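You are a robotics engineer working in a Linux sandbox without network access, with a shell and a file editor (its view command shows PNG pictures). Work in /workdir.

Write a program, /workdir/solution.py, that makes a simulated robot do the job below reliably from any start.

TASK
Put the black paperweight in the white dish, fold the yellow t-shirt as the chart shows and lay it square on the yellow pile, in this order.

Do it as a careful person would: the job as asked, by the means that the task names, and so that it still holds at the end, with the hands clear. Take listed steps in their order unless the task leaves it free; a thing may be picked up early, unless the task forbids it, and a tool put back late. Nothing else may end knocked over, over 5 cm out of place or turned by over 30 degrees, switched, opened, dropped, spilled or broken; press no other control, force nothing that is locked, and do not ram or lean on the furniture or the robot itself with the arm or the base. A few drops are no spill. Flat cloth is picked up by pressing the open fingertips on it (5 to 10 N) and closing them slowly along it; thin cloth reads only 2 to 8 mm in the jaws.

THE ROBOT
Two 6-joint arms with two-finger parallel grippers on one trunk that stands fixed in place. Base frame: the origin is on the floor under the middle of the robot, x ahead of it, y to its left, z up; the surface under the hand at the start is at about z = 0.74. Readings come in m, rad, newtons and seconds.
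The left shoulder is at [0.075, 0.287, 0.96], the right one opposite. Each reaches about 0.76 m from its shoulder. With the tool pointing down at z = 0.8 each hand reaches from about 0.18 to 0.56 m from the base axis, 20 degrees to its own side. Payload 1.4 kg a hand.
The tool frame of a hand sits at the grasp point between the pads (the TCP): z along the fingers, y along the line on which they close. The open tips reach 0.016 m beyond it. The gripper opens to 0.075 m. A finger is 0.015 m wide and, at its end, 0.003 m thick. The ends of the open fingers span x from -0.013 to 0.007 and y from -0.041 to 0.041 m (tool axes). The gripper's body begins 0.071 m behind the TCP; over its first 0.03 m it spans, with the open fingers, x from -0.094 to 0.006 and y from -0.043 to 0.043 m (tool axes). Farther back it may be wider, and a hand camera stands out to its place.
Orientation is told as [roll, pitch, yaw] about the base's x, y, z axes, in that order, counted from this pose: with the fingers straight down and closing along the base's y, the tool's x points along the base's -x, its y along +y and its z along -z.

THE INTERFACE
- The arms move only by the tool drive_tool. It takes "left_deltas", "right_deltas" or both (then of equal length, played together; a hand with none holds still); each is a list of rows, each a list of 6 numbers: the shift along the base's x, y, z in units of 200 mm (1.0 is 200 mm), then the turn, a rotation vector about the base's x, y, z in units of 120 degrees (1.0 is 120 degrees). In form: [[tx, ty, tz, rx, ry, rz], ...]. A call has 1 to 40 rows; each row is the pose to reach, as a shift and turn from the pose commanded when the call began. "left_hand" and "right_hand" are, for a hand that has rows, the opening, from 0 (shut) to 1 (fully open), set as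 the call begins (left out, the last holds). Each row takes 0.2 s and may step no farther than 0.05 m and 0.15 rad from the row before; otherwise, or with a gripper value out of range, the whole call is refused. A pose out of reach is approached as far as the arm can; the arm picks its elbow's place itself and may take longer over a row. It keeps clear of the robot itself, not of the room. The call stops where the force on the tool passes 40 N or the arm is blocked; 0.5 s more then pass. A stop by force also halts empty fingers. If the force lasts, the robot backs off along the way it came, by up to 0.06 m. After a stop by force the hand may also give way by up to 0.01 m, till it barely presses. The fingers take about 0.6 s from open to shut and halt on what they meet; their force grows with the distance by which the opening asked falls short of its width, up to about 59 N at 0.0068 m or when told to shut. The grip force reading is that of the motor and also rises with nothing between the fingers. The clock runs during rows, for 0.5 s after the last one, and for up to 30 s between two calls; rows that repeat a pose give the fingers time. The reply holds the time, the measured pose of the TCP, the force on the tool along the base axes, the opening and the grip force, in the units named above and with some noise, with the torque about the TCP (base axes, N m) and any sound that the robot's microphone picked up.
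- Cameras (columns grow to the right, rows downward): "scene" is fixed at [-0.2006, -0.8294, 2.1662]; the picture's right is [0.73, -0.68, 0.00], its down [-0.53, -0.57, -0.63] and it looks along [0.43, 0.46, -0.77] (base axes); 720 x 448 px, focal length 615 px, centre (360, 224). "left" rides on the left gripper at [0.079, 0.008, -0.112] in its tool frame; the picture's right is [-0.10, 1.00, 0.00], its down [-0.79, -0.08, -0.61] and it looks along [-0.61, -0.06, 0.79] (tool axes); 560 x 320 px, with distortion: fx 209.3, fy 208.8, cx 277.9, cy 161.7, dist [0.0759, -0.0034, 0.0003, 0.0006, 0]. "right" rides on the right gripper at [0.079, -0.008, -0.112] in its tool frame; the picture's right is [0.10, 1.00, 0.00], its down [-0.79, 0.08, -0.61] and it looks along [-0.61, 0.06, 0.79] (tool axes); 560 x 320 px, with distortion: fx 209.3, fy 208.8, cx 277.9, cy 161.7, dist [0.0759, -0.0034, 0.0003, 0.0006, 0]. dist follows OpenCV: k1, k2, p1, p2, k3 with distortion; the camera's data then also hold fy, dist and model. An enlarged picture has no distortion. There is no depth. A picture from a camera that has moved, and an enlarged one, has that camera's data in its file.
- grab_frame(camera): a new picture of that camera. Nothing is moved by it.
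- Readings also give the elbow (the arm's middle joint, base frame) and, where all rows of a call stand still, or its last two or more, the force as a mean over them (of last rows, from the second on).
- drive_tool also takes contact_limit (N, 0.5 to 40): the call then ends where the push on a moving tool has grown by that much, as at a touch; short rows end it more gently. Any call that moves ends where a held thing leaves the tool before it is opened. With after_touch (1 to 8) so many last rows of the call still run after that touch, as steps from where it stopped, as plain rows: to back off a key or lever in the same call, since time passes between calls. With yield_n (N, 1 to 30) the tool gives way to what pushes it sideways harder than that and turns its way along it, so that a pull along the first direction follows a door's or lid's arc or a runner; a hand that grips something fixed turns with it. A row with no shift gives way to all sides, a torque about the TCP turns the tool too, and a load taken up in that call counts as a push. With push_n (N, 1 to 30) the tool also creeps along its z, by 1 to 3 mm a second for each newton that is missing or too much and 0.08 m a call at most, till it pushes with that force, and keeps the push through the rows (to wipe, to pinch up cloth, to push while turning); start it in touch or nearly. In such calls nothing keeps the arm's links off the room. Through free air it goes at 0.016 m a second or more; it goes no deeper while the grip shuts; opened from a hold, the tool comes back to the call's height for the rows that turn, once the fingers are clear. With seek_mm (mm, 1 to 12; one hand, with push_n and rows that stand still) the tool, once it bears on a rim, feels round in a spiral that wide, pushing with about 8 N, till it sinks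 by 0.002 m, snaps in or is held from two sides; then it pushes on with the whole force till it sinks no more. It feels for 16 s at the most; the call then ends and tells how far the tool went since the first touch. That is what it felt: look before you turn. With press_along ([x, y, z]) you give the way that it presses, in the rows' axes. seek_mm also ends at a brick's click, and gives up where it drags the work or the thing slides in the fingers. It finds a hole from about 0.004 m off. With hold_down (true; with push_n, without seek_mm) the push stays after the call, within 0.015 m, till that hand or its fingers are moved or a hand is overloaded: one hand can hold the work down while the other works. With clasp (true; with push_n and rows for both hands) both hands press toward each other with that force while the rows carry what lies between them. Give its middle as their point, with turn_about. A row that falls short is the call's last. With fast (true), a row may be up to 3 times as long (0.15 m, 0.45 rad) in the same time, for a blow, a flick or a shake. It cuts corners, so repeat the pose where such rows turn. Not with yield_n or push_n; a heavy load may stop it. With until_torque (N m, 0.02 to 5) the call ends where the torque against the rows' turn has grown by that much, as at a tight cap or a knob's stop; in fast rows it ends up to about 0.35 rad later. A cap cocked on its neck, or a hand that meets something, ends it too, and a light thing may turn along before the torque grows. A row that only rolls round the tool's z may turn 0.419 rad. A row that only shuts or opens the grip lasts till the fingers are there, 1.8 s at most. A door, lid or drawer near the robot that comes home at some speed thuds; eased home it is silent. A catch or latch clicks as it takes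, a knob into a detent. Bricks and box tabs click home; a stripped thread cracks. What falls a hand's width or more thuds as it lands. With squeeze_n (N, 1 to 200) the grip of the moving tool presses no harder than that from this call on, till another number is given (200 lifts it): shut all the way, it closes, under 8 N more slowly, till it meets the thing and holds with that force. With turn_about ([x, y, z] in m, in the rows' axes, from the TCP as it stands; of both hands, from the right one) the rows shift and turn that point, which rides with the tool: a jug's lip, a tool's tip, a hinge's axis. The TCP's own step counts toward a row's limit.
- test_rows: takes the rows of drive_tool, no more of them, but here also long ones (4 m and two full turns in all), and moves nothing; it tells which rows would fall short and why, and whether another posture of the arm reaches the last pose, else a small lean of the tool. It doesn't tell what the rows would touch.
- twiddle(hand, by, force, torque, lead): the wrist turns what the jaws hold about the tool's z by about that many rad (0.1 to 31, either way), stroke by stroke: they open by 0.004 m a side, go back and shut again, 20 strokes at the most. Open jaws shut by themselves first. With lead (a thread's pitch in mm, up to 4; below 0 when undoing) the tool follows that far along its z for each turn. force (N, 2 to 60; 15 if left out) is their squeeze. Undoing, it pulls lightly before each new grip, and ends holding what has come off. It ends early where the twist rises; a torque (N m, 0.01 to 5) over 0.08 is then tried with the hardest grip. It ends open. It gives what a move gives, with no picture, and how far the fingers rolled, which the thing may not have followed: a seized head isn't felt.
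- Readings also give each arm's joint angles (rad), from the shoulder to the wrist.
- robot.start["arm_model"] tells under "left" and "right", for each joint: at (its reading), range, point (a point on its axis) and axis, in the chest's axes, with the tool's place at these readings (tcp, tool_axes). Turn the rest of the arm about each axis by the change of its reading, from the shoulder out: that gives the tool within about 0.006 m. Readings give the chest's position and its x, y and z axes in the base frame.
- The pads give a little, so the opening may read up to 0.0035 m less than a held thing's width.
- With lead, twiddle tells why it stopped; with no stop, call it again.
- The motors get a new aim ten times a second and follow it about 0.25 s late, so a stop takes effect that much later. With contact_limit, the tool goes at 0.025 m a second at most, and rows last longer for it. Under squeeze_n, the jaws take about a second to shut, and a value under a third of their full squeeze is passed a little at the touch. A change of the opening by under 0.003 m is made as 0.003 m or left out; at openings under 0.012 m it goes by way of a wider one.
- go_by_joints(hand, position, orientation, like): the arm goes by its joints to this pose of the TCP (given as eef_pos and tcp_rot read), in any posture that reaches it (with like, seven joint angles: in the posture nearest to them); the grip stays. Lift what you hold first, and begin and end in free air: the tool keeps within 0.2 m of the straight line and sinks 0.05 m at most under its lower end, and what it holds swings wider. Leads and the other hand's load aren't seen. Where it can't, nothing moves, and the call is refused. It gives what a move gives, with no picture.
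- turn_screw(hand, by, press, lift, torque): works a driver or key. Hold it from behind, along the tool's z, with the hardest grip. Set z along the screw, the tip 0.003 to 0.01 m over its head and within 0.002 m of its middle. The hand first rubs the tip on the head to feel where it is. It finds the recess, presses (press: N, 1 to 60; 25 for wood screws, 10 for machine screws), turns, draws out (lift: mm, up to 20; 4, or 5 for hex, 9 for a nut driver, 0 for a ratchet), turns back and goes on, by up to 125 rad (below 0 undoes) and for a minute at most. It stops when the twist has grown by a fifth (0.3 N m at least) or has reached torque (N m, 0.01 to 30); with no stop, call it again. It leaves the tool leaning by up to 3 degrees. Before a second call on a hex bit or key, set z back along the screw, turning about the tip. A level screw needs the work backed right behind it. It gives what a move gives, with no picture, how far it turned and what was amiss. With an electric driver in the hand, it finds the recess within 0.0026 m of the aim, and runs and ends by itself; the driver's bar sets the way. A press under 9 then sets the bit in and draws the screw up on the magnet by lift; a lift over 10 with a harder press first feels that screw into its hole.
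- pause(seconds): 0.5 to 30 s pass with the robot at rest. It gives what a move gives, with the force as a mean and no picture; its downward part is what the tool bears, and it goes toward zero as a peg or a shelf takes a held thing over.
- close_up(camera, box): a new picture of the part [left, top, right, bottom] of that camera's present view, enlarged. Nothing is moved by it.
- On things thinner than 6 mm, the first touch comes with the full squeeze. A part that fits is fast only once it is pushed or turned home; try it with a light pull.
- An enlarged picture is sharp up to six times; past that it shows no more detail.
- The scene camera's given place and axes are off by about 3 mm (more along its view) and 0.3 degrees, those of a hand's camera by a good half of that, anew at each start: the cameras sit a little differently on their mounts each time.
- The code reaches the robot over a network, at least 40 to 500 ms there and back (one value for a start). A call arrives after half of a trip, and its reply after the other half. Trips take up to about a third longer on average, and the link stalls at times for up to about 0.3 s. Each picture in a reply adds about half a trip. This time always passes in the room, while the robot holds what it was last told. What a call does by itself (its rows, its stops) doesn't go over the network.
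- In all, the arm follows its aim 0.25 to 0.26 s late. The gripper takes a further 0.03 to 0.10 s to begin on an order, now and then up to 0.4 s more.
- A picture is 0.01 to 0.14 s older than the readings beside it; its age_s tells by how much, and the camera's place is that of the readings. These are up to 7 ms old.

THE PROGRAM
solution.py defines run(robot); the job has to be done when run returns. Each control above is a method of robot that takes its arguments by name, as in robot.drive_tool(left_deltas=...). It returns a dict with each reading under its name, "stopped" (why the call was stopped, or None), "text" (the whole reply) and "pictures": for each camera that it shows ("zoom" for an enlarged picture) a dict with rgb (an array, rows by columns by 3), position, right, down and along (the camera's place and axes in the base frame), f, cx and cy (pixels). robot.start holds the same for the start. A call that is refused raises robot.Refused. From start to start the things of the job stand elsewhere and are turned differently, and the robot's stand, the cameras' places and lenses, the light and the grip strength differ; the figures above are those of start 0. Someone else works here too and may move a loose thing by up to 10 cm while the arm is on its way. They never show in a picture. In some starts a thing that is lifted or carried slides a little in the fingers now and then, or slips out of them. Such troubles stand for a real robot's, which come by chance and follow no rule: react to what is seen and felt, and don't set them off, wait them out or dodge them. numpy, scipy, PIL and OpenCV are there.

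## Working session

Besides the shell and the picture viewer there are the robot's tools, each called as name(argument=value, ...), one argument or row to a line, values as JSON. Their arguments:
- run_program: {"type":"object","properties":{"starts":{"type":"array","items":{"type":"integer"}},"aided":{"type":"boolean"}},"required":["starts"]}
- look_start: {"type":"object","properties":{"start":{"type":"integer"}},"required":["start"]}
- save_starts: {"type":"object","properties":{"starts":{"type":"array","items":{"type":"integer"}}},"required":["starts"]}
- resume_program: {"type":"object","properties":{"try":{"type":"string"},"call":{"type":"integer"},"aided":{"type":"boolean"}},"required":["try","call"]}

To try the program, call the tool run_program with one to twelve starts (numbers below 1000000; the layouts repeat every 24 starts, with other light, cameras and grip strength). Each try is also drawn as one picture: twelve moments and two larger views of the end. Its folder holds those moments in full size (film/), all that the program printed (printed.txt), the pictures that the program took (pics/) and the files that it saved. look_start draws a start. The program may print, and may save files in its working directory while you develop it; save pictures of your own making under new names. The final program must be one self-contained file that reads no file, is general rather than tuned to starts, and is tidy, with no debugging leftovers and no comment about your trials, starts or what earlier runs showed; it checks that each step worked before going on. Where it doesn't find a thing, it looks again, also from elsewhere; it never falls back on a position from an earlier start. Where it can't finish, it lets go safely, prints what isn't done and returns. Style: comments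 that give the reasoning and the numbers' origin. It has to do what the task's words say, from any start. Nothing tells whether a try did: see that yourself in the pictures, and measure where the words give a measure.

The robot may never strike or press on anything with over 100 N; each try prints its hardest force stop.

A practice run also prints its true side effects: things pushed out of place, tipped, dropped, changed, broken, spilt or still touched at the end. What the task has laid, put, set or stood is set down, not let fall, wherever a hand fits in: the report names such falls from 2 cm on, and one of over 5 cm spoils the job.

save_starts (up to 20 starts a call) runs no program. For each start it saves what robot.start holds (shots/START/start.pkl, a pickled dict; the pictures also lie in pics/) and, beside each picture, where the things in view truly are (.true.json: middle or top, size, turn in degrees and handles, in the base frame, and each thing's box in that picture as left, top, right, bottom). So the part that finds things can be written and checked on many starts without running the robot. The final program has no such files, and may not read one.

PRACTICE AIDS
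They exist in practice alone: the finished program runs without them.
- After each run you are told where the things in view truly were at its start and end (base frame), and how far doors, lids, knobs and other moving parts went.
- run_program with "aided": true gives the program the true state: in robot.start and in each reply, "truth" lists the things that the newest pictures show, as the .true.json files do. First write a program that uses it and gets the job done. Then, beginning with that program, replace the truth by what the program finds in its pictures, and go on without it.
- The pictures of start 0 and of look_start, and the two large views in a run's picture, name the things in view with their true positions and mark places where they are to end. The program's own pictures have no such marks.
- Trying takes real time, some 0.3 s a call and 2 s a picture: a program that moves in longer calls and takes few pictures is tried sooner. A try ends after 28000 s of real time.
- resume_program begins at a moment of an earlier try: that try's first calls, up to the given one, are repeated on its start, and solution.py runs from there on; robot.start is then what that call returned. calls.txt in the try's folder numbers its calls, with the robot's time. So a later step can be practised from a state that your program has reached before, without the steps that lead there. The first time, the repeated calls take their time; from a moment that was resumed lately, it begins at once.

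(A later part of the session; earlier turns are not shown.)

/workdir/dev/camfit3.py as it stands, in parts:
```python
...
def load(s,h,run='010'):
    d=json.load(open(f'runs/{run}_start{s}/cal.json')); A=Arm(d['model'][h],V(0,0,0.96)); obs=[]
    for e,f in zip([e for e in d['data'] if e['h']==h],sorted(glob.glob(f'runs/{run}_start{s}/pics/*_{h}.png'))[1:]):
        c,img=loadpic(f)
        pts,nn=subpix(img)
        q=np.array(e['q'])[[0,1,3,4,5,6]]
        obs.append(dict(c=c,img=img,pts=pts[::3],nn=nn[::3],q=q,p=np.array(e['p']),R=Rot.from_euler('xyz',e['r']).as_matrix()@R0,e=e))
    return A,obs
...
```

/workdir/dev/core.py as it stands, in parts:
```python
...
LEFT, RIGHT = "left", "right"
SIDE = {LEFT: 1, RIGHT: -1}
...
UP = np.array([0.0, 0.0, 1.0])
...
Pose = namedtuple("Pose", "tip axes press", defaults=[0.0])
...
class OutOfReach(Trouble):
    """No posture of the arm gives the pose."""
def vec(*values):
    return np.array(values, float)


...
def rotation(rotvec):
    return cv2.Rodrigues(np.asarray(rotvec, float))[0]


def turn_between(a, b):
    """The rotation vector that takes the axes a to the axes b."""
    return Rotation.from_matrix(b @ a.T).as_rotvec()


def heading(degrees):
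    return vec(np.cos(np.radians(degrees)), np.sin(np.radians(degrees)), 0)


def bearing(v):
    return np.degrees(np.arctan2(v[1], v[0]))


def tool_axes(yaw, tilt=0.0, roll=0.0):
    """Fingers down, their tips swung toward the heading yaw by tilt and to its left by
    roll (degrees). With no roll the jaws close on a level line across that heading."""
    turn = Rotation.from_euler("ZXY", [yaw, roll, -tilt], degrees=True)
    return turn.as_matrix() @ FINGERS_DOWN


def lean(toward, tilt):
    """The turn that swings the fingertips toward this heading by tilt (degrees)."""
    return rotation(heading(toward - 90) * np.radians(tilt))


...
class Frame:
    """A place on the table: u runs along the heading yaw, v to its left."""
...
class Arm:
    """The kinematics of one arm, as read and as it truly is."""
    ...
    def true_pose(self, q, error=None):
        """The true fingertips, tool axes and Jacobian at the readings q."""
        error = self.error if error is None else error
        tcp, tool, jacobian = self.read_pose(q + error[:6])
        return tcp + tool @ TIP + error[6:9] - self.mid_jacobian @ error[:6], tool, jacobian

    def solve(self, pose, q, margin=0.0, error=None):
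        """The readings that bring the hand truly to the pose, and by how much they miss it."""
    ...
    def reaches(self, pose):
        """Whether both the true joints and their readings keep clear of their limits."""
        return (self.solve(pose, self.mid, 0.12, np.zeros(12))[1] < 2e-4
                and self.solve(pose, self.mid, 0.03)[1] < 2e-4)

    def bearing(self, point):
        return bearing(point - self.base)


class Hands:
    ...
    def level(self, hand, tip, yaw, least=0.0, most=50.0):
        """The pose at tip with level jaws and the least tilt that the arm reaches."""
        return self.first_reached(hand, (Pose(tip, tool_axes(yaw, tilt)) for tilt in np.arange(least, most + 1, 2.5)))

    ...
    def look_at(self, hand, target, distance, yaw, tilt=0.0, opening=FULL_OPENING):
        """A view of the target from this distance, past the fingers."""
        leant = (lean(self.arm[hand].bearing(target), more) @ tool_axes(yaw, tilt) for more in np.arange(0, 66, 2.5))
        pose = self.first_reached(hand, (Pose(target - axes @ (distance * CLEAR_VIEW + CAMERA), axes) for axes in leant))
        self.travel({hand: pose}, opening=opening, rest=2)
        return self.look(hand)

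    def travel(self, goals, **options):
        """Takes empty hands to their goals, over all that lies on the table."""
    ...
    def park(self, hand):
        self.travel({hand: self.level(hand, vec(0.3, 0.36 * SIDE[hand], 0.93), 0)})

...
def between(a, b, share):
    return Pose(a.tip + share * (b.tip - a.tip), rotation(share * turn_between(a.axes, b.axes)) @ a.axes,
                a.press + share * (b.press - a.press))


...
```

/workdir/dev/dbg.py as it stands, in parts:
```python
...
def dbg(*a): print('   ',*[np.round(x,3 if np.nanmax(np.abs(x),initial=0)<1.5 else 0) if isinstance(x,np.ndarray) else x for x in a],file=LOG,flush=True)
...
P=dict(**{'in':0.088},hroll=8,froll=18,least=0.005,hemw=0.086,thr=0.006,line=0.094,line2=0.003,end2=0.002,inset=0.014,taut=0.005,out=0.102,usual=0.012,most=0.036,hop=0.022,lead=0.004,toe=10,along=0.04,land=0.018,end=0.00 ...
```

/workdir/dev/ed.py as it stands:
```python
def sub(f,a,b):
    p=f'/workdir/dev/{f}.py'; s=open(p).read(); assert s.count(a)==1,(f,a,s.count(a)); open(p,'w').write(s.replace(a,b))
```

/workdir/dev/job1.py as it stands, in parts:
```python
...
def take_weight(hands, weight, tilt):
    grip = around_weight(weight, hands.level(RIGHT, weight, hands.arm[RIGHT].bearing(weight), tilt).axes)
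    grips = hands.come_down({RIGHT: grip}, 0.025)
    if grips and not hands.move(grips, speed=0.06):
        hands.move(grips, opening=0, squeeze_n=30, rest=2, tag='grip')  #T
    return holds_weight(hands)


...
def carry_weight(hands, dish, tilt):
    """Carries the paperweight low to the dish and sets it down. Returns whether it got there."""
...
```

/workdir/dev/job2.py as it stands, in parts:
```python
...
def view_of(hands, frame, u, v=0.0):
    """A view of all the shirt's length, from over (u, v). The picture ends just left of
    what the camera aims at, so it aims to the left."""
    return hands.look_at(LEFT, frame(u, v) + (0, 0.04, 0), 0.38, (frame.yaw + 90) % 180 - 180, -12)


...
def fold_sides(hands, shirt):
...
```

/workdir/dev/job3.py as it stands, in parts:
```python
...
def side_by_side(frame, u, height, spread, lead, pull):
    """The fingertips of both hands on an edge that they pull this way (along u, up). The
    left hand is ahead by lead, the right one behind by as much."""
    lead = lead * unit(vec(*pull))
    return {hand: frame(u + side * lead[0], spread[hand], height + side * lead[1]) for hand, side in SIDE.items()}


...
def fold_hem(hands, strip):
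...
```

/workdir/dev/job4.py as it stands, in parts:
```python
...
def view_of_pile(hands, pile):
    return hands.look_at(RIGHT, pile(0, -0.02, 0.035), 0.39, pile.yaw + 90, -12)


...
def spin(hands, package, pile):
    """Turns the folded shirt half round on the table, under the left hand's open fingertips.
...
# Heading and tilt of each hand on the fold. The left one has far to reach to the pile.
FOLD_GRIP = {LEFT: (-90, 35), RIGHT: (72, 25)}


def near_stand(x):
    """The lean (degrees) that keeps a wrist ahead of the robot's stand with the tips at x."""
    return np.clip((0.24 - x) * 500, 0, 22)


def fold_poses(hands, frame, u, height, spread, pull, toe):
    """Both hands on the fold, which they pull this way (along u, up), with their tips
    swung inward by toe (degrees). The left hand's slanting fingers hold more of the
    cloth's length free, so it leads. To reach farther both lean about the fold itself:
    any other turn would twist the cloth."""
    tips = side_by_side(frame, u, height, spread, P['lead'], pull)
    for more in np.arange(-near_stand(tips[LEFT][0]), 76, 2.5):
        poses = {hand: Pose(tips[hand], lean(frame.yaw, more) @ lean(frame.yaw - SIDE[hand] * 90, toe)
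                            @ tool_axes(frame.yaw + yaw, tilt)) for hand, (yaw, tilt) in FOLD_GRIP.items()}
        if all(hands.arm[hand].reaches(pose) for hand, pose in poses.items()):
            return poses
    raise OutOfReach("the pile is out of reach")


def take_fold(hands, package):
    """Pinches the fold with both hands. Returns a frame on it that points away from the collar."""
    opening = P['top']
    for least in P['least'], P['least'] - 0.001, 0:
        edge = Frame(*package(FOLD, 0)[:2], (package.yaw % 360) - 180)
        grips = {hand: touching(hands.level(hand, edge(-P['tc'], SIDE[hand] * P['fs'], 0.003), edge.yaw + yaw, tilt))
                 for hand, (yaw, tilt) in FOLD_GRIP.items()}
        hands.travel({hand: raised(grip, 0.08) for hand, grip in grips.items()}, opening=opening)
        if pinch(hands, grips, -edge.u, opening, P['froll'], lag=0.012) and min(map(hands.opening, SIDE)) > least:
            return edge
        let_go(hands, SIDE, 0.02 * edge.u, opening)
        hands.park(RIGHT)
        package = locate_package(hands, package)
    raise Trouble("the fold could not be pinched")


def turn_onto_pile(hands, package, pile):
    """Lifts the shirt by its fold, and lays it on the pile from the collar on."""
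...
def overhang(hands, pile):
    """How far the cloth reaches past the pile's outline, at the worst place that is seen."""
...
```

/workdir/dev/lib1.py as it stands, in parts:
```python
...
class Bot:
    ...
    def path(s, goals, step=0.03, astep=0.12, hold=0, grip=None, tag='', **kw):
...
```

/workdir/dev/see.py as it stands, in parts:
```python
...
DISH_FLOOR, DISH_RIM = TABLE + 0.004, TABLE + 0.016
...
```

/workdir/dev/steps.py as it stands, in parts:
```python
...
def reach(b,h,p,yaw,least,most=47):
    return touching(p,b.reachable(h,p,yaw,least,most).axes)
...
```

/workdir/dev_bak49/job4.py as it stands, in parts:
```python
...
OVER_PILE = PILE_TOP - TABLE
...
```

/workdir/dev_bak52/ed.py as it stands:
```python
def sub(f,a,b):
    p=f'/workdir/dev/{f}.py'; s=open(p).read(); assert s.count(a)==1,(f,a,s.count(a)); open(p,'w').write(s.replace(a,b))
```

View /tmp/sheet.png

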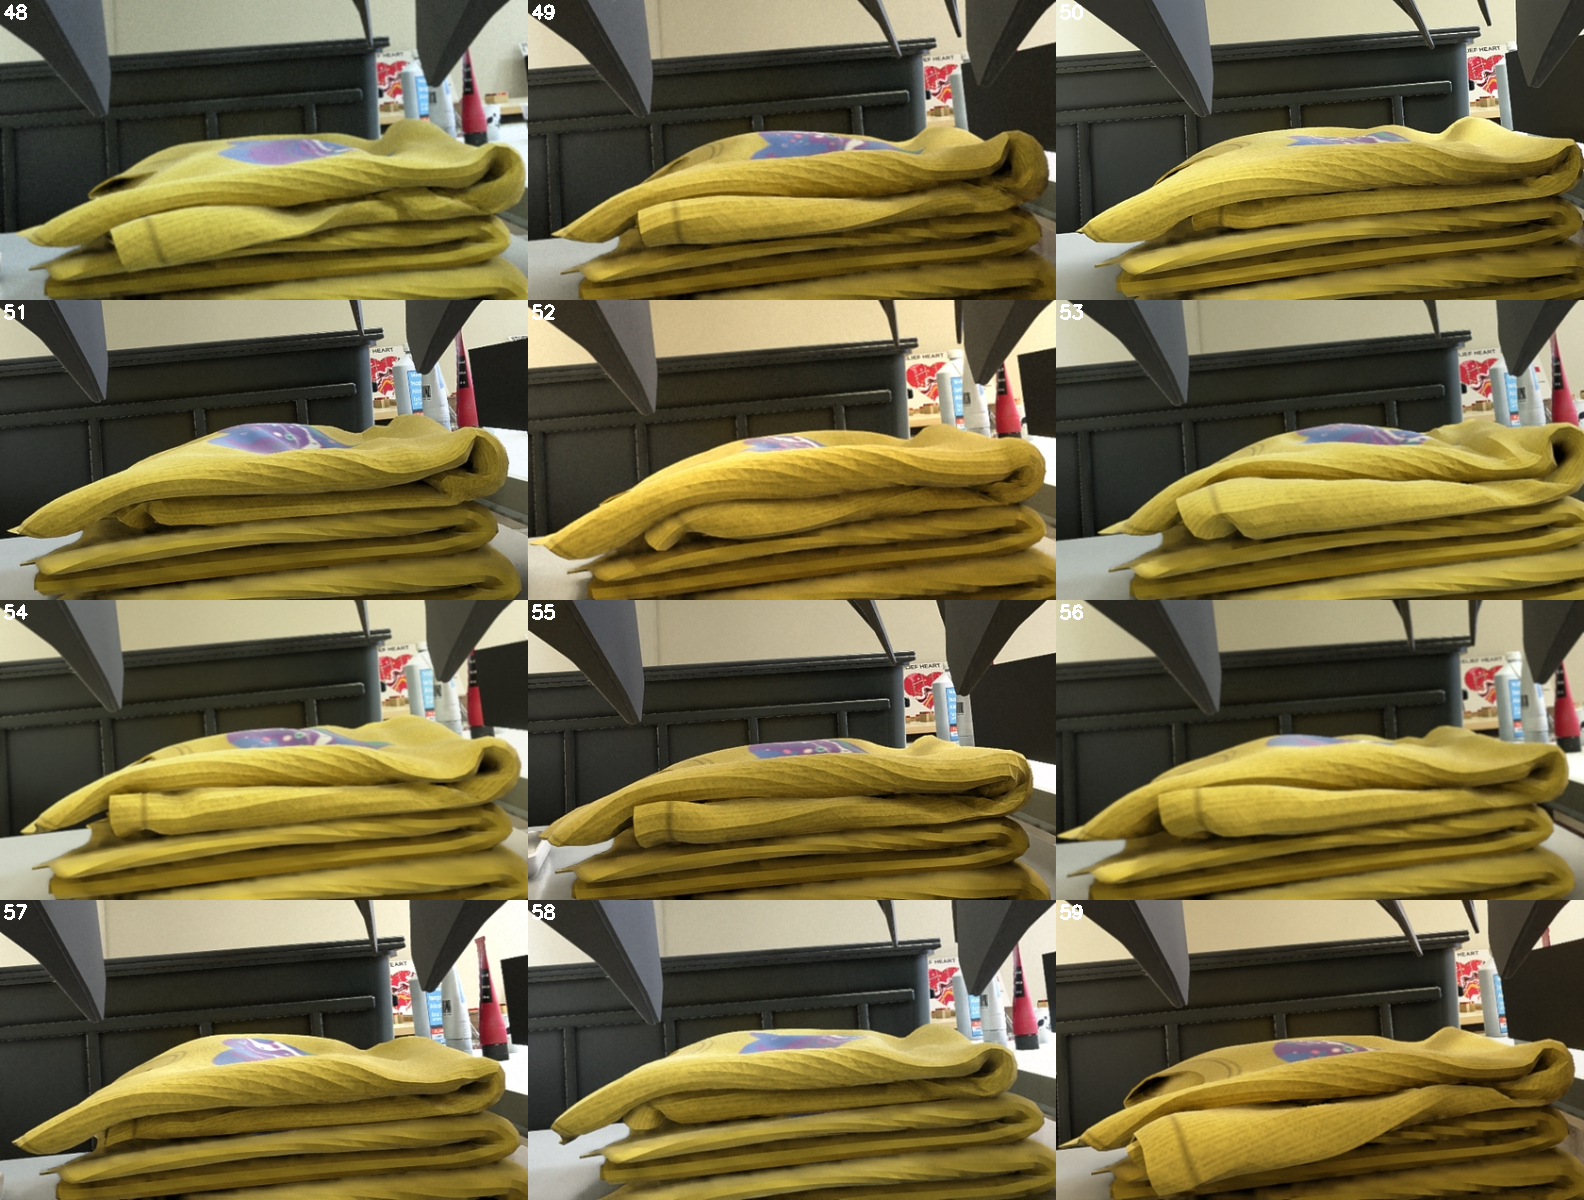

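```bash
cd /workdir; python3 - <<'E'
import sys; sys.path.insert(0,'dev')
from ed import sub
sub('dbg',"lead=0.004","lead=vec(0.0075,0.0035)")
sub('dbg',"least=0.005","least=0.0058")
E
cat > /tmp/lay.py <<'E'
import sys,glob,json; sys.path.insert(0,'/workdir/dev')
import numpy as np
src=''.join(open(f'/workdir/dev/{n}.py').read() for n in 'core see job1 job2 job3 job4'.split())
exec(src); exec([l for l in open('/workdir/dev/dbg.py') if l.startswith('P=')][0])
class H: pass
for d in ['052_start29','053_start57','053_start53']:
  c=json.load(open('/workdir/runs/'+d+'/cal.json')); h=H(); h.arm={k:Arm(k,c['model'][k],vec(0,0,0.96)) for k in SIDE}
  for k in SIDE: h.arm[k].error=np.array(c['error'][k])
  print(d)
  for x,y,yaw in [(0.29,-0.23,0),(0.29,-0.35,0),(0.29,-0.3,8),(0.29,-0.3,-8),(0.42,-0.32,-6),(0.42,-0.32,6),(0.42,-0.35,0),(0.44,-0.3,0),(0.45,-0.35,0),(0.38,-0.37,0)]:
    pile=Frame(x,y,yaw); sp={LEFT:0.067,RIGHT:-0.063}; o=[]
    W=[(pile,0.13,(0.13,0.257,1))]+[(pile,0.13,(u,0.042+z,t)) for (u,z),t in zip(P['lay'],(1,1,1,0.7,0.3,0))]+[(pile,0.13,(-0.103,0.07,0))]
    for F,n,(u,z,t) in W:
        try:
            p=fold_poses(h,F,u,z,sp,(u-n,z),t*10); a=p[LEFT].axes[:,2]; o.append(int(round(np.degrees(np.arctan2(a@F.u,-a[2])))))
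        except OutOfReach: o.append('X')
    print(x,y,yaw,o)
E
python3 /tmp/lay.py
```

```text
052_start29
0.29 -0.23 0 [13, 10, 0, 0, 0, -3, -20, -22]
0.29 -0.35 0 [55, 55, 'X', 'X', 'X', 'X', 'X', 'X']
0.29 -0.3 8 [25, 20, 5, 0, 0, -8, -22, -22]
0.29 -0.3 -8 [40, 35, 25, 5, 0, 0, -15, -22]
0.42 -0.32 -6 ['X', 'X', 58, 40, 25, 15, 8, 3]
0.42 -0.32 6 [68, 65, 52, 35, 20, 15, 10, 5]
0.42 -0.35 0 ['X', 'X', 68, 48, 35, 28, 23, 'X']
0.44 -0.3 0 [70, 68, 53, 35, 20, 10, 5, 0]
0.45 -0.35 0 ['X', 'X', 'X', 58, 43, 35, 30, 25]
0.38 -0.37 0 ['X', 'X', 65, 65, 'X', 'X', 'X', 'X']
053_start57
0.29 -0.23 0 [8, 3, 0, 0, 0, -3, -20, -22]
0.29 -0.35 0 [55, 55, 'X', 'X', 'X', 'X', -20, -22]
0.29 -0.3 8 [18, 13, 5, 0, 0, -8, -22, -22]
0.29 -0.3 -8 [35, 30, 20, 0, 0, 0, -15, -22]
0.42 -0.32 -6 [70, 68, 50, 33, 18, 8, 3, 0]
0.42 -0.32 6 [60, 55, 45, 27, 12, 5, 0, 0]
0.42 -0.35 0 ['X', 'X', 60, 40, 28, 20, 15, 10]
0.44 -0.3 0 [63, 60, 45, 28, 13, 5, 0, 0]
0.45 -0.35 0 ['X', 'X', 70, 48, 35, 28, 23, 18]
0.38 -0.37 0 [75, 72, 58, 65, 'X', 'X', 'X', 'X']
053_start53
0.29 -0.23 0 [13, 8, 0, 0, 0, -3, -20, -22]
0.29 -0.35 0 [55, 55, 'X', 'X', 'X', 'X', 'X', 'X']
0.29 -0.3 8 [23, 18, 5, 0, 0, -8, -22, -22]
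0.29 -0.3 -8 [37, 35, 22, 5, 0, 0, -15, -22]
0.42 -0.32 -6 ['X', 'X', 58, 40, 25, 15, 8, 3]
0.42 -0.32 6 [68, 65, 52, 35, 22, 15, 12, 7]
0.42 -0.35 0 ['X', 'X', 70, 48, 35, 28, 25, 'X']
0.44 -0.3 0 [70, 68, 53, 35, 20, 13, 5, 0]
0.45 -0.35 0 ['X', 'X', 'X', 58, 43, 35, 32, 28]
0.38 -0.37 0 ['X', 'X', 68, 65, 'X', 'X', 'X', 'X']
```

```bash
cd /workdir; cat > /tmp/lay2.py <<'E'
exec(open('/tmp/lay.py').read().split("for d in")[0])
c=json.load(open('/workdir/runs/052_start29/cal.json')); A={k:Arm(k,c['model'][k],vec(0,0,0.96)) for k in SIDE}
for k in SIDE: A[k].error=np.array(c['error'][k])
for x,y,yaw in [(0.29,-0.35,0),(0.32,-0.34,0),(0.32,-0.34,-6),(0.36,-0.34,-6),(0.42,-0.32,-6),(0.42,-0.35,0),(0.38,-0.37,0)]:
    pile=Frame(x,y,yaw); sp={LEFT:0.067,RIGHT:-0.063}; print(x,y,yaw)
    for u,z,t in (0.13,0.257,1),(0.04,0.187,1),(-0.05,0.097,0.3),(-0.103,0.07,0):
        out=[]
        for hand,extra in (LEFT,0),(LEFT,10),(LEFT,20),(RIGHT,0):
            yw,tilt=FOLD_GRIP[hand]; ok=[]
            for more in range(-20,76,5):
                p=Pose(pile(u,sp[hand],z),lean(yaw,more)@lean(yaw-SIDE[hand]*90,10*t+extra)@tool_axes(yaw+yw,tilt))
                if A[hand].reaches(p): ok.append(more)
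            out.append(f'{hand[0]}{extra}:{ok[0]}..{ok[-1]}({len(ok)})' if ok else f'{hand[0]}{extra}:-')
        print('   ',u,z,*out)
E
python3 /tmp/lay2.py
```

```text
0.29 -0.35 0
    0.13 0.257 l0:50..75(6) l10:35..75(9) l20:20..75(12) r0:15..75(9)
    0.04 0.187 l0:20..75(12) l10:-5..75(17) l20:-20..75(20) r0:0..0(1)
    -0.05 0.097 l0:-5..75(17) l10:-20..75(20) l20:-20..75(20) r0:-20..-15(2)
    -0.103 0.07 l0:-15..75(19) l10:-20..75(20) l20:-20..75(20) r0:-20..-20(1)
0.32 -0.34 0
    0.13 0.257 l0:55..75(5) l10:40..75(8) l20:30..75(10) r0:15..75(13)
    0.04 0.187 l0:20..75(12) l10:0..75(16) l20:-20..75(20) r0:0..10(3)
    -0.05 0.097 l0:0..75(16) l10:-20..75(20) l20:-20..75(20) r0:-20..-5(4)
    -0.103 0.07 l0:-10..75(18) l10:-20..75(20) l20:-20..75(20) r0:-20..-10(3)
0.32 -0.34 -6
    0.13 0.257 l0:55..75(5) l10:50..75(6) l20:40..75(8) r0:15..75(13)
    0.04 0.187 l0:25..75(11) l10:10..75(14) l20:-10..75(18) r0:-5..75(10)
    -0.05 0.097 l0:5..75(15) l10:-15..75(19) l20:-20..75(20) r0:-20..10(7)
    -0.103 0.07 l0:-10..75(18) l10:-20..75(20) l20:-20..75(20) r0:-20..0(5)
0.36 -0.34 -6
    0.13 0.257 l0:70..75(2) l10:60..75(4) l20:55..75(5) r0:15..75(13)
    0.04 0.187 l0:35..75(9) l10:20..75(12) l20:10..75(14) r0:-5..75(17)
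    -0.05 0.097 l0:10..75(14) l10:-5..75(17) l20:-20..75(20) r0:-20..25(10)
    -0.103 0.07 l0:0..75(16) l10:-20..75(20) l20:-20..75(20) r0:-20..10(7)
0.42 -0.32 -6
    0.13 0.257 l0:- l10:75..75(1) l20:- r0:15..75(13)
    0.04 0.187 l0:40..75(8) l10:30..75(10) l20:25..75(11) r0:0..75(16)
    -0.05 0.097 l0:15..75(13) l10:5..75(15) l20:-10..75(18) r0:-20..50(15)
    -0.103 0.07 l0:5..75(15) l10:-10..75(18) l20:-20..75(20) r0:-20..35(12)
0.42 -0.35 0
    0.13 0.257 l0:- l10:- l20:- r0:25..75(11)
    0.04 0.187 l0:50..75(6) l10:40..75(8) l20:25..75(11) r0:5..75(15)
    -0.05 0.097 l0:30..75(10) l10:10..75(14) l20:-5..75(17) r0:-20..70(13)
    -0.103 0.07 l0:20..75(12) l10:0..75(16) l20:-20..75(20) r0:-20..10(7)
0.38 -0.37 0
    0.13 0.257 l0:- l10:- l20:70..75(2) r0:20..75(12)
    0.04 0.187 l0:50..75(6) l10:35..75(9) l20:20..75(12) r0:5..75(5)
    -0.05 0.097 l0:30..75(10) l10:10..75(14) l20:-15..75(19) r0:-20..5(6)
    -0.103 0.07 l0:25..75(11) l10:0..75(16) l20:-20..75(20) r0:-20..-5(4)
```

```bash
cd /workdir; python3 - <<'E'
s=open('dev/job4.py').read()
i=s.index('def fold_poses'); j=s.index('def take_fold')
s=s[:i]+'''def fold_poses(hands, frame, u, height, spread, pull, toe):
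    """Both hands on the fold, which they pull this way (along u, up), with their tips
    swung inward by toe (degrees). To reach farther both lean about the fold itself."""
    # Any other turn twists the cloth, so only a far pile gets a twist, or a nearer place.
    for twist, nearer in (0, 0), (10, 0), (20, 0), (10, 0.02), (10, 0.04), (20, 0.06):
        tips = side_by_side(frame, u - nearer, height, spread, FOLD_LEAD, pull)
        turns = {LEFT: lean(frame.yaw - 90, toe + twist), RIGHT: rotation(-np.radians(twist) * UP) @ lean(frame.yaw + 90, toe)}
        for more in np.arange(-near_stand(tips[LEFT][0]), 76, 2.5):
            poses = {hand: Pose(tips[hand], lean(frame.yaw, more) @ turns[hand] @ tool_axes(frame.yaw + yaw, tilt))
                     for hand, (yaw, tilt) in FOLD_GRIP.items()}
            if all(hands.arm[hand].reaches(pose) for hand, pose in poses.items()):
                if twist: dbg('twist',twist,nearer,more)  #D
                return poses
    raise OutOfReach("the pile is out of reach")


'''+s[j:]
s=s.replace('''RIGHT: (72, 25)}
''','''RIGHT: (72, 25)}
# Its more slanting fingers hold more of the cloth's length free, so it leads (along, up).
FOLD_LEAD = vec(0.0075, 0.0035)
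''')
open('dev/job4.py','w').write(s)
E
cat > dev/dry.py <<'E'
"""Kinematic dry run of the whole job over made-up layouts: finds poses out of reach."""
import sys,glob,json,traceback
import numpy as np
src=''.join(open(f'/workdir/dev/{n}.py').read() for n in 'core see job1 job2 job3 job4'.split())
src='\n'.join(l for l in src.split('\n') if not l.rstrip().endswith('#D'))
exec(src)
for l in open('/workdir/dev/dbg.py'):
    if l.startswith('P='): exec(l)
class Fake(Hands):
    def __init__(s,c):
        s.arm={k:Arm(k,c['model'][k],vec(0,0,0.96)) for k in SIDE}; s.aim={k:s.arm[k].zero.copy() for k in SIDE}; s.goal={}; s.shut=dict.fromkeys(SIDE,False); s.op={}; s.notes=[]; s.stage=''
        for k in SIDE: s.arm[k].error=np.array(c['error'][k]); s.goal[k]=Pose(*s.arm[k].true_pose(s.aim[k])[:2])
        s.thick=0.0065
    def where(s,h): return s.goal[h]
    def opening(s,h): return s.thick if s.shut[h] else s.op.get(h,0.075)
    def look(s,h): return None
    def move(s,paths,opening=None,**k):
        for h,path in paths.items():
            worst=0; low=1
            for p in [path] if isinstance(path,Pose) else path:
                a=s.goal[h]; n=max(1,int(max(np.linalg.norm(p.tip-a.tip),0.25*np.linalg.norm(turn_between(a.axes,p.axes)))/0.04))
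                for i in range(n):
                    w=between(a,p,(i+1)/n); s.aim[h],m=s.arm[h].solve(w,s.aim[h]); t,ax,_=s.arm[h].true_pose(s.aim[h])
                    worst=max(worst,np.linalg.norm(t-w.tip),0.1*np.linalg.norm(turn_between(ax,w.axes)))
                s.goal[h]=p
            if worst>0.008: s.notes.append(f'{sys._getframe(1).f_code.co_name}/{sys._getframe(2).f_code.co_name} {h[0]} {worst*1e3:.0f}')
            if opening is not None: s.shut[h]=opening==0; s.op[h]=opening
class Edges:
    def __init__(s,*a): pass
    def beyond(s,*a,**k): return 0.0
def refit(shape,frame,*a,**k): return frame,1.0
def locate_shirt(h,S): view_of(h,S,0.22); return S
def locate_strip(h,S): view_of(h,S,0.22); return S,0.0
def locate_package(h,S): view_of(h,S,0,0); return S
def locate_pile(h,Q): view_of_pile(h,Q); return Q
def roll_at_hem(*a): return np.nan
def side_edge(e,f,side,st,near=0): return np.full(len(st),0.088)
def job(c,S,Q,dish):
    b=Fake(c)
    def stage(f):
        try: return f()
        except Trouble as e: b.notes.append('TROUBLE '+str(e)+' '+'/'.join(x.name for x in traceback.extract_tb(e.__traceback__)[2:]))
    def surv():
        b.travel({LEFT: b.level(LEFT, vec(0.38, 0.24, 0.94), -75),RIGHT: b.level(RIGHT, vec(0.36, -0.14, 0.94), 80)})
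        for u, v, height, turn, tilt in (0.27, 0.19, 0.13, -40, 0), (0.12, 0.15, 0.16, 30, -5), (0.09, 0.16, 0.09, -40, -10):
            goals = {}
            for hand, side in SIDE.items():
                tip = np.maximum(S(u, side * v, height), (0.27, -1, 0)); goals[hand] = b.level(hand, tip, b.arm[hand].bearing(tip) + side * turn, tilt)
            b.travel(goals)
    def weight():
        b.park(LEFT); away=b.arm[RIGHT].bearing(dish); b.look_at(RIGHT,dish,0.25,away)
        tilt=np.degrees(np.arccos(-b.level(RIGHT, dish + 0.06 * UP + 0.005 * heading(away), away, 5).axes[2, 2]))
        w=Q(-0.018,0.004,OVER_PILE); b.look_at(RIGHT,Q(0,0,OVER_PILE),0.28,b.arm[RIGHT].bearing(Q.origin)); b.look_at(RIGHT,w,0.2,b.arm[RIGHT].bearing(w),tilt)
        b.thick=0.046; take_weight(b,w,tilt); globals()['find_dish']=lambda *a,**k:None; carry_weight(b,dish,tilt); b.thick=0.0065; b.park(RIGHT)
    stage(surv); stage(weight); stage(lambda:fold_sides(b,S)); F=stage(lambda:fold_hem(b,S))
    F=F and stage(lambda:spin(b,F,Q))
    if F: stage(lambda:(b.park(LEFT),locate_pile(b,Q),turn_onto_pile(b,F,Q),b.park(LEFT),overhang(b,Q)))
    return b.notes
if __name__=='__main__':
    rng=np.random.default_rng(int(sys.argv[1])); cals=[json.load(open(f)) for f in sorted(glob.glob('/workdir/runs/05[23]_start*/cal.json'))]
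    for i in range(int(sys.argv[2])):
        t=rng.choice([0,0.05,0.1]); c=cals[rng.integers(len(cals))]
        S=Frame(t+rng.uniform(0.15,0.205),rng.choice([-0.01,0.02,0.06,0.1,0.15,0.19,0.22]),rng.uniform(-5,5))
        Q=Frame(t+rng.uniform(0.295,0.33),rng.choice([-0.235,-0.26,-0.3,-0.33,-0.35]),rng.uniform(-8,8))
        dish=vec(Q.origin[0]+rng.uniform(0.19,0.28),rng.uniform(-0.42,-0.15),DISH_FLOOR)
        print(np.r_[S.origin[:2],S.yaw].round(2),np.r_[Q.origin[:2],Q.yaw].round(2),dish[:2].round(2),job(c,S,Q,dish),flush=True)
E
(OMP_NUM_THREADS=1 timeout 550 python3 dev/dry.py 1 40 > /tmp/d1.txt 2>&1 &  OMP_NUM_THREADS=1 timeout 550 python3 dev/dry.py 2 40 > /tmp/d2.txt 2>&1; wait); cat /tmp/d1.txt /tmp/d2.txt | grep -v '\[\]$' | cut -c1-330; cat /tmp/d1.txt /tmp/d2.txt | wc -l
```

```text
[ 0.25 -0.01  4.49] [ 0.36 -0.24 -1.23] [ 0.62 -0.31] ['shift/let_go r 9', 'shift/let_go r 14', 'travel/park r 14', 'travel/wipe l 18']
[ 0.27  0.22 -2.38] [ 0.42 -0.26 -3.51] [ 0.65 -0.16] ['shift/let_go r 9', 'shift/let_go r 12', 'travel/park r 12']
[ 0.29  0.06 -2.23] [ 0.4  -0.3   7.52] [ 0.64 -0.39] ['travel/park r 8']
[0.24 0.06 4.17] [ 0.35 -0.33  0.46] [ 0.58 -0.4 ] ['shift/let_go r 8', 'shift/let_go r 12', 'travel/park r 12']
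[ 0.25  0.02 -2.4 ] [ 0.37 -0.3   0.15] [ 0.61 -0.22] ['travel/wipe l 22']
[ 0.2  -0.01  2.87] [ 0.3  -0.33  4.84] [ 0.51 -0.4 ] ['shift/let_go r 12', 'travel/park r 12']
[ 0.2   0.19 -0.28] [ 0.3  -0.35 -7.89] [ 0.55 -0.23] ['shift/let_go r 9', 'shift/let_go r 13', 'travel/park r 13']
[0.22 0.1  1.39] [ 0.37 -0.26  7.42] [ 0.58 -0.29] ['shift/let_go r 11', 'shift/let_go r 15', 'travel/park r 15']
[ 0.16  0.15 -2.88] [ 0.32 -0.33 -7.  ] [ 0.59 -0.38] ['shift/let_go r 8', 'shift/let_go r 12', 'travel/park r 13']
[ 0.17 -0.01 -3.21] [ 0.31 -0.33 -7.91] [ 0.52 -0.31] ['shift/let_go l 8', 'travel/look_at l 9', 'travel/wipe l 10']
[0.23 0.19 2.25] [ 0.37 -0.26 -1.1 ] [ 0.64 -0.25] ['shift/let_go r 9', 'shift/let_go r 12', 'travel/park r 12']
[ 0.17  0.22 -3.04] [ 0.33 -0.3  -4.11] [ 0.54 -0.4 ] ['shift/let_go r 8', 'shift/let_go r 12', 'travel/park r 12']
[ 0.29  0.02 -3.71] [ 0.41 -0.33 -1.27] [ 0.66 -0.3 ] ['travel/wipe l 22']
[ 0.2   0.15 -1.35] [ 0.31 -0.33 -2.12] [ 0.51 -0.37] ['shift/let_go r 10', 'shift/let_go r 13', 'travel/park r 14']
[0.22 0.19 0.77] [ 0.38 -0.26  4.39] [ 0.64 -0.21] ['shift/let_go r 10', 'shift/let_go r 13', 'travel/park r 13']
[0.3  0.22 0.  ] [ 0.4  -0.33 -0.18] [ 0.61 -0.38] ['shift/let_go r 9', 'shift/let_go r 11', 'travel/park r 12']
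[0.29 0.22 2.69] [ 0.41 -0.26 -5.62] [ 0.69 -0.31] ['shift/let_go r 8', 'shift/let_go r 11', 'travel/park r 11']
[0.3  0.19 2.34] [ 0.4  -0.24 -1.72] [ 0.61 -0.19] ['shift/let_go r 10', 'shift/let_go r 13', 'travel/park r 13']
[ 0.3   0.15 -1.4 ] [ 0.42 -0.33 -1.9 ] [ 0.64 -0.28] ['shift/let_go r 11', 'shift/let_go r 14', 'travel/park r 14']
[ 0.18  0.15 -2.15] [ 0.32 -0.35 -0.92] [ 0.53 -0.18] ['shift/let_go r 10', 'shift/let_go r 13', 'travel/park r 14']
[ 0.22  0.1  -2.38] [ 0.37 -0.35  1.69] [ 0.64 -0.25] ['travel/park r 9', 'shift/let_go r 9', 'shift/let_go r 13', 'travel/park r 13']
[ 0.24  0.06 -0.53] [ 0.36 -0.24 -0.37] [ 0.56 -0.36] ['shift/let_go r 9', 'shift/let_go r 13', 'travel/park r 14']
[0.17 0.15 1.05] [ 0.33 -0.33  3.72] [ 0.57 -0.34] ['shift/let_go r 10', 'travel/park r 10']
[0.21 0.1  4.63] [ 0.36 -0.24  4.38] [ 0.6  -0.25] ['shift/let_go r 11', 'travel/park r 11']
[0.21 0.06 0.71] [ 0.35 -0.33  7.23] [ 0.55 -0.28] ['travel/park r 8', 'shift/let_go r 8', 'shift/let_go r 12', 'travel/park r 13']
[ 0.29  0.22 -3.66] [ 0.4  -0.26 -5.2 ] [ 0.6  -0.28] ['shift/let_go r 10', 'travel/park r 10']
[0.2  0.02 2.97] [ 0.32 -0.35  5.52] [ 0.59 -0.41] ['travel/wipe l 14']
[0.17 0.02 1.  ] [ 0.3  -0.24 -3.77] [ 0.52 -0.39] ['shift/let_go r 9', 'shift/let_go r 13', 'travel/park r 13', 'travel/wipe l 14']
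[ 0.29 -0.01 -4.66] [ 0.41 -0.33  2.96] [ 0.61 -0.32] ['shift/let_go l 11', 'shift/let_go l 15', 'travel/look_at l 15', 'travel/wipe l 38']
[ 0.15  0.02 -0.85] [ 0.31 -0.26  6.15] [ 0.53 -0.41] ['shift/let_go r 9', 'travel/park r 9', 'travel/wipe l 20']
[0.2  0.02 4.63] [ 0.37 -0.24 -2.59] [ 0.57 -0.32] ['shift/let_go r 11', 'shift/let_go r 15', 'travel/park r 16']
[ 0.25  0.1  -4.18] [ 0.38 -0.3   1.96] [ 0.58 -0.39] ['shift/let_go r 9', 'shift/let_go r 13', 'travel/park r 13']
[0.26 0.15 1.16] [ 0.4  -0.33  4.92] [ 0.66 -0.17] ['shift/let_go r 11', 'travel/park r 11']
[ 0.19  0.22 -4.76] [ 0.3  -0.24  7.43] [ 0.55 -0.16] ['shift/let_go r 9', 'shift/let_go r 12', 'travel/park r 13']
[ 0.19  0.06 -3.34] [ 0.3  -0.24  0.81] [ 0.54 -0.29] ['shift/let_go r 8', 'travel/park r 9']
[ 0.23  0.1  -0.42] [ 0.37 -0.35 -7.11] [ 0.6  -0.27] ['shift/let_go r 9', 'travel/park r 9']
[0.21 0.1  4.47] [ 0.37 -0.26  1.36] [ 0.56 -0.41] ['shift/let_go r 11', 'travel/park r 11']
[0.3  0.02 1.94] [ 0.4  -0.3  -6.33] [ 0.61 -0.18] ['shift/let_go r 11', 'travel/park r 11', 'travel/wipe l 13']
[ 0.25  0.15 -0.93] [ 0.36 -0.33  1.5 ] [ 0.63 -0.3 ] ['shift/let_go r 10', 'travel/park r 11']
[ 0.23 -0.01 -0.02] [ 0.37 -0.35 -2.58] [ 0.61 -0.36] ['travel/wipe l 28']
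[ 0.15  0.1  -0.44] [ 0.33 -0.33  5.36] [ 0.55 -0.16] ['shift/let_go r 10', 'shift/let_go r 13', 'travel/park r 14']
[ 0.29  0.19 -3.04] [ 0.4 -0.3 -5.1] [ 0.65 -0.39] ['shift/let_go r 11', 'travel/park r 11']
[ 0.2   0.06 -0.49] [ 0.31 -0.24  1.92] [ 0.55 -0.17] ['shift/let_go r 10', 'shift/let_go r 14', 'travel/park r 15']
[0.28 0.22 0.07] [ 0.43 -0.33 -4.37] [ 0.68 -0.27] ['shift/let_go r 11', 'travel/park r 11']
[0.17 0.1  2.85] [ 0.3  -0.35 -3.25] [ 0.49 -0.2 ] ['shift/let_go r 9', 'travel/park r 9', 'travel/look_at r 11']
[ 0.2   0.1  -0.54] [ 0.36 -0.35 -7.22] [ 0.58 -0.32] ['travel/park r 8', 'shift/let_go r 10', 'shift/let_go r 13', 'travel/park r 14']
[ 0.25  0.22 -2.9 ] [ 0.41 -0.24 -3.16] [ 0.66 -0.34] ['shift/let_go r 8', 'shift/let_go r 11', 'travel/park r 12']
[0.19 0.22 3.67] [ 0.32 -0.35 -7.16] [ 0.6  -0.25] ['shift/let_go l 17', 'travel/look_at l 16']
[ 0.26 -0.01 -1.14] [ 0.41 -0.33  4.87] [ 0.67 -0.27] ['shift/let_go l 9', 'travel/look_at l 10', 'travel/wipe l 38']
[0.22 0.19 1.05] [ 0.38 -0.35 -7.3 ] [ 0.65 -0.27] ['shift/let_go r 10', 'travel/park r 10']
[ 0.16  0.1  -2.11] [ 0.3  -0.3  -7.95] [ 0.57 -0.24] ['travel/park r 8', 'shift/let_go r 11', 'travel/park r 11', 'travel/look_at r 19']
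[0.21 0.02 3.18] [ 0.35 -0.3   7.48] [ 0.62 -0.35] ['shift/let_go r 9', 'shift/let_go r 13', 'travel/park r 13']
[ 0.22  0.06 -4.13] [ 0.36 -0.33  1.42] [ 0.61 -0.23] ['shift/let_go r 9', 'travel/park r 9']
[ 0.16  0.22 -1.09] [ 0.31 -0.24  7.37] [ 0.57 -0.22] ['shift/let_go r 8', 'travel/park r 9']
[ 0.21  0.02 -0.77] [ 0.36 -0.26  2.42] [ 0.63 -0.38] ['travel/look_at l 8', 'travel/wipe l 18']
[ 0.19 -0.01  4.14] [ 0.32 -0.3   6.11] [ 0.52 -0.37] ['shift/let_go r 9', 'shift/let_go r 14', 'travel/park r 14', 'travel/wipe l 16']
[0.16 0.15 2.45] [ 0.3  -0.24  3.19] [ 0.51 -0.29] ['shift/let_go r 9', 'shift/let_go r 13', 'travel/park r 13', 'travel/look_at r 18']
[ 0.16  0.22 -1.45] [ 0.3  -0.3  -0.42] [ 0.51 -0.2 ] ['travel/look_at r 15']
[ 0.22  0.02 -1.55] [ 0.37 -0.35  3.73] [ 0.58 -0.42] ['shift/let_go r 10', 'travel/park r 10', 'travel/wipe l 24']
[ 0.2  -0.01 -3.46] [ 0.31 -0.24  1.56] [ 0.59 -0.16] ['travel/look_at l 8']
[ 0.26  0.19 -0.64] [ 0.4  -0.3  -6.95] [ 0.61 -0.32] ['travel/park r 8']
[0.26 0.1  1.23] [ 0.41 -0.24 -4.1 ] [ 0.65 -0.31] ['shift/let_go r 9', 'shift/let_go r 12', 'travel/park r 13']
[0.3  0.02 1.45] [ 0.4  -0.26  7.04] [ 0.65 -0.38] ['shift/let_go r 9', 'shift/let_go r 13', 'travel/park r 13', 'travel/wipe l 9']
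[ 0.26  0.15 -1.93] [ 0.42 -0.24 -0.69] [ 0.64 -0.31] ['shift/let_go r 12', 'travel/park r 12']
[ 0.19  0.1  -2.11] [ 0.31 -0.24 -5.1 ] [ 0.56 -0.37] ['shift/let_go r 10', 'travel/park r 11']
[ 0.2   0.22 -1.36] [ 0.37 -0.33 -4.52] [ 0.56 -0.33] ['shift/let_go r 10', 'shift/let_go r 12', 'travel/park r 13']
[0.2  0.1  3.47] [ 0.3  -0.26  0.35] [ 0.51 -0.3 ] ['shift/let_go r 9', 'shift/let_go r 13', 'travel/park r 14', 'travel/look_at r 17']
[ 0.2  -0.01  4.45] [ 0.3  -0.26 -1.12] [ 0.53 -0.23] ['shift/let_go r 9', 'shift/let_go r 13', 'travel/park r 13', 'travel/wipe l 18', 'travel/look_at r 18']
[ 0.18 -0.01 -1.89] [ 0.32 -0.24 -6.31] [ 0.55 -0.36] ['travel/park r 9']
[0.16 0.1  1.87] [ 0.31 -0.35 -1.73] [ 0.56 -0.26] ['shift/let_go r 9', 'shift/let_go r 13', 'travel/park r 13']
80
```

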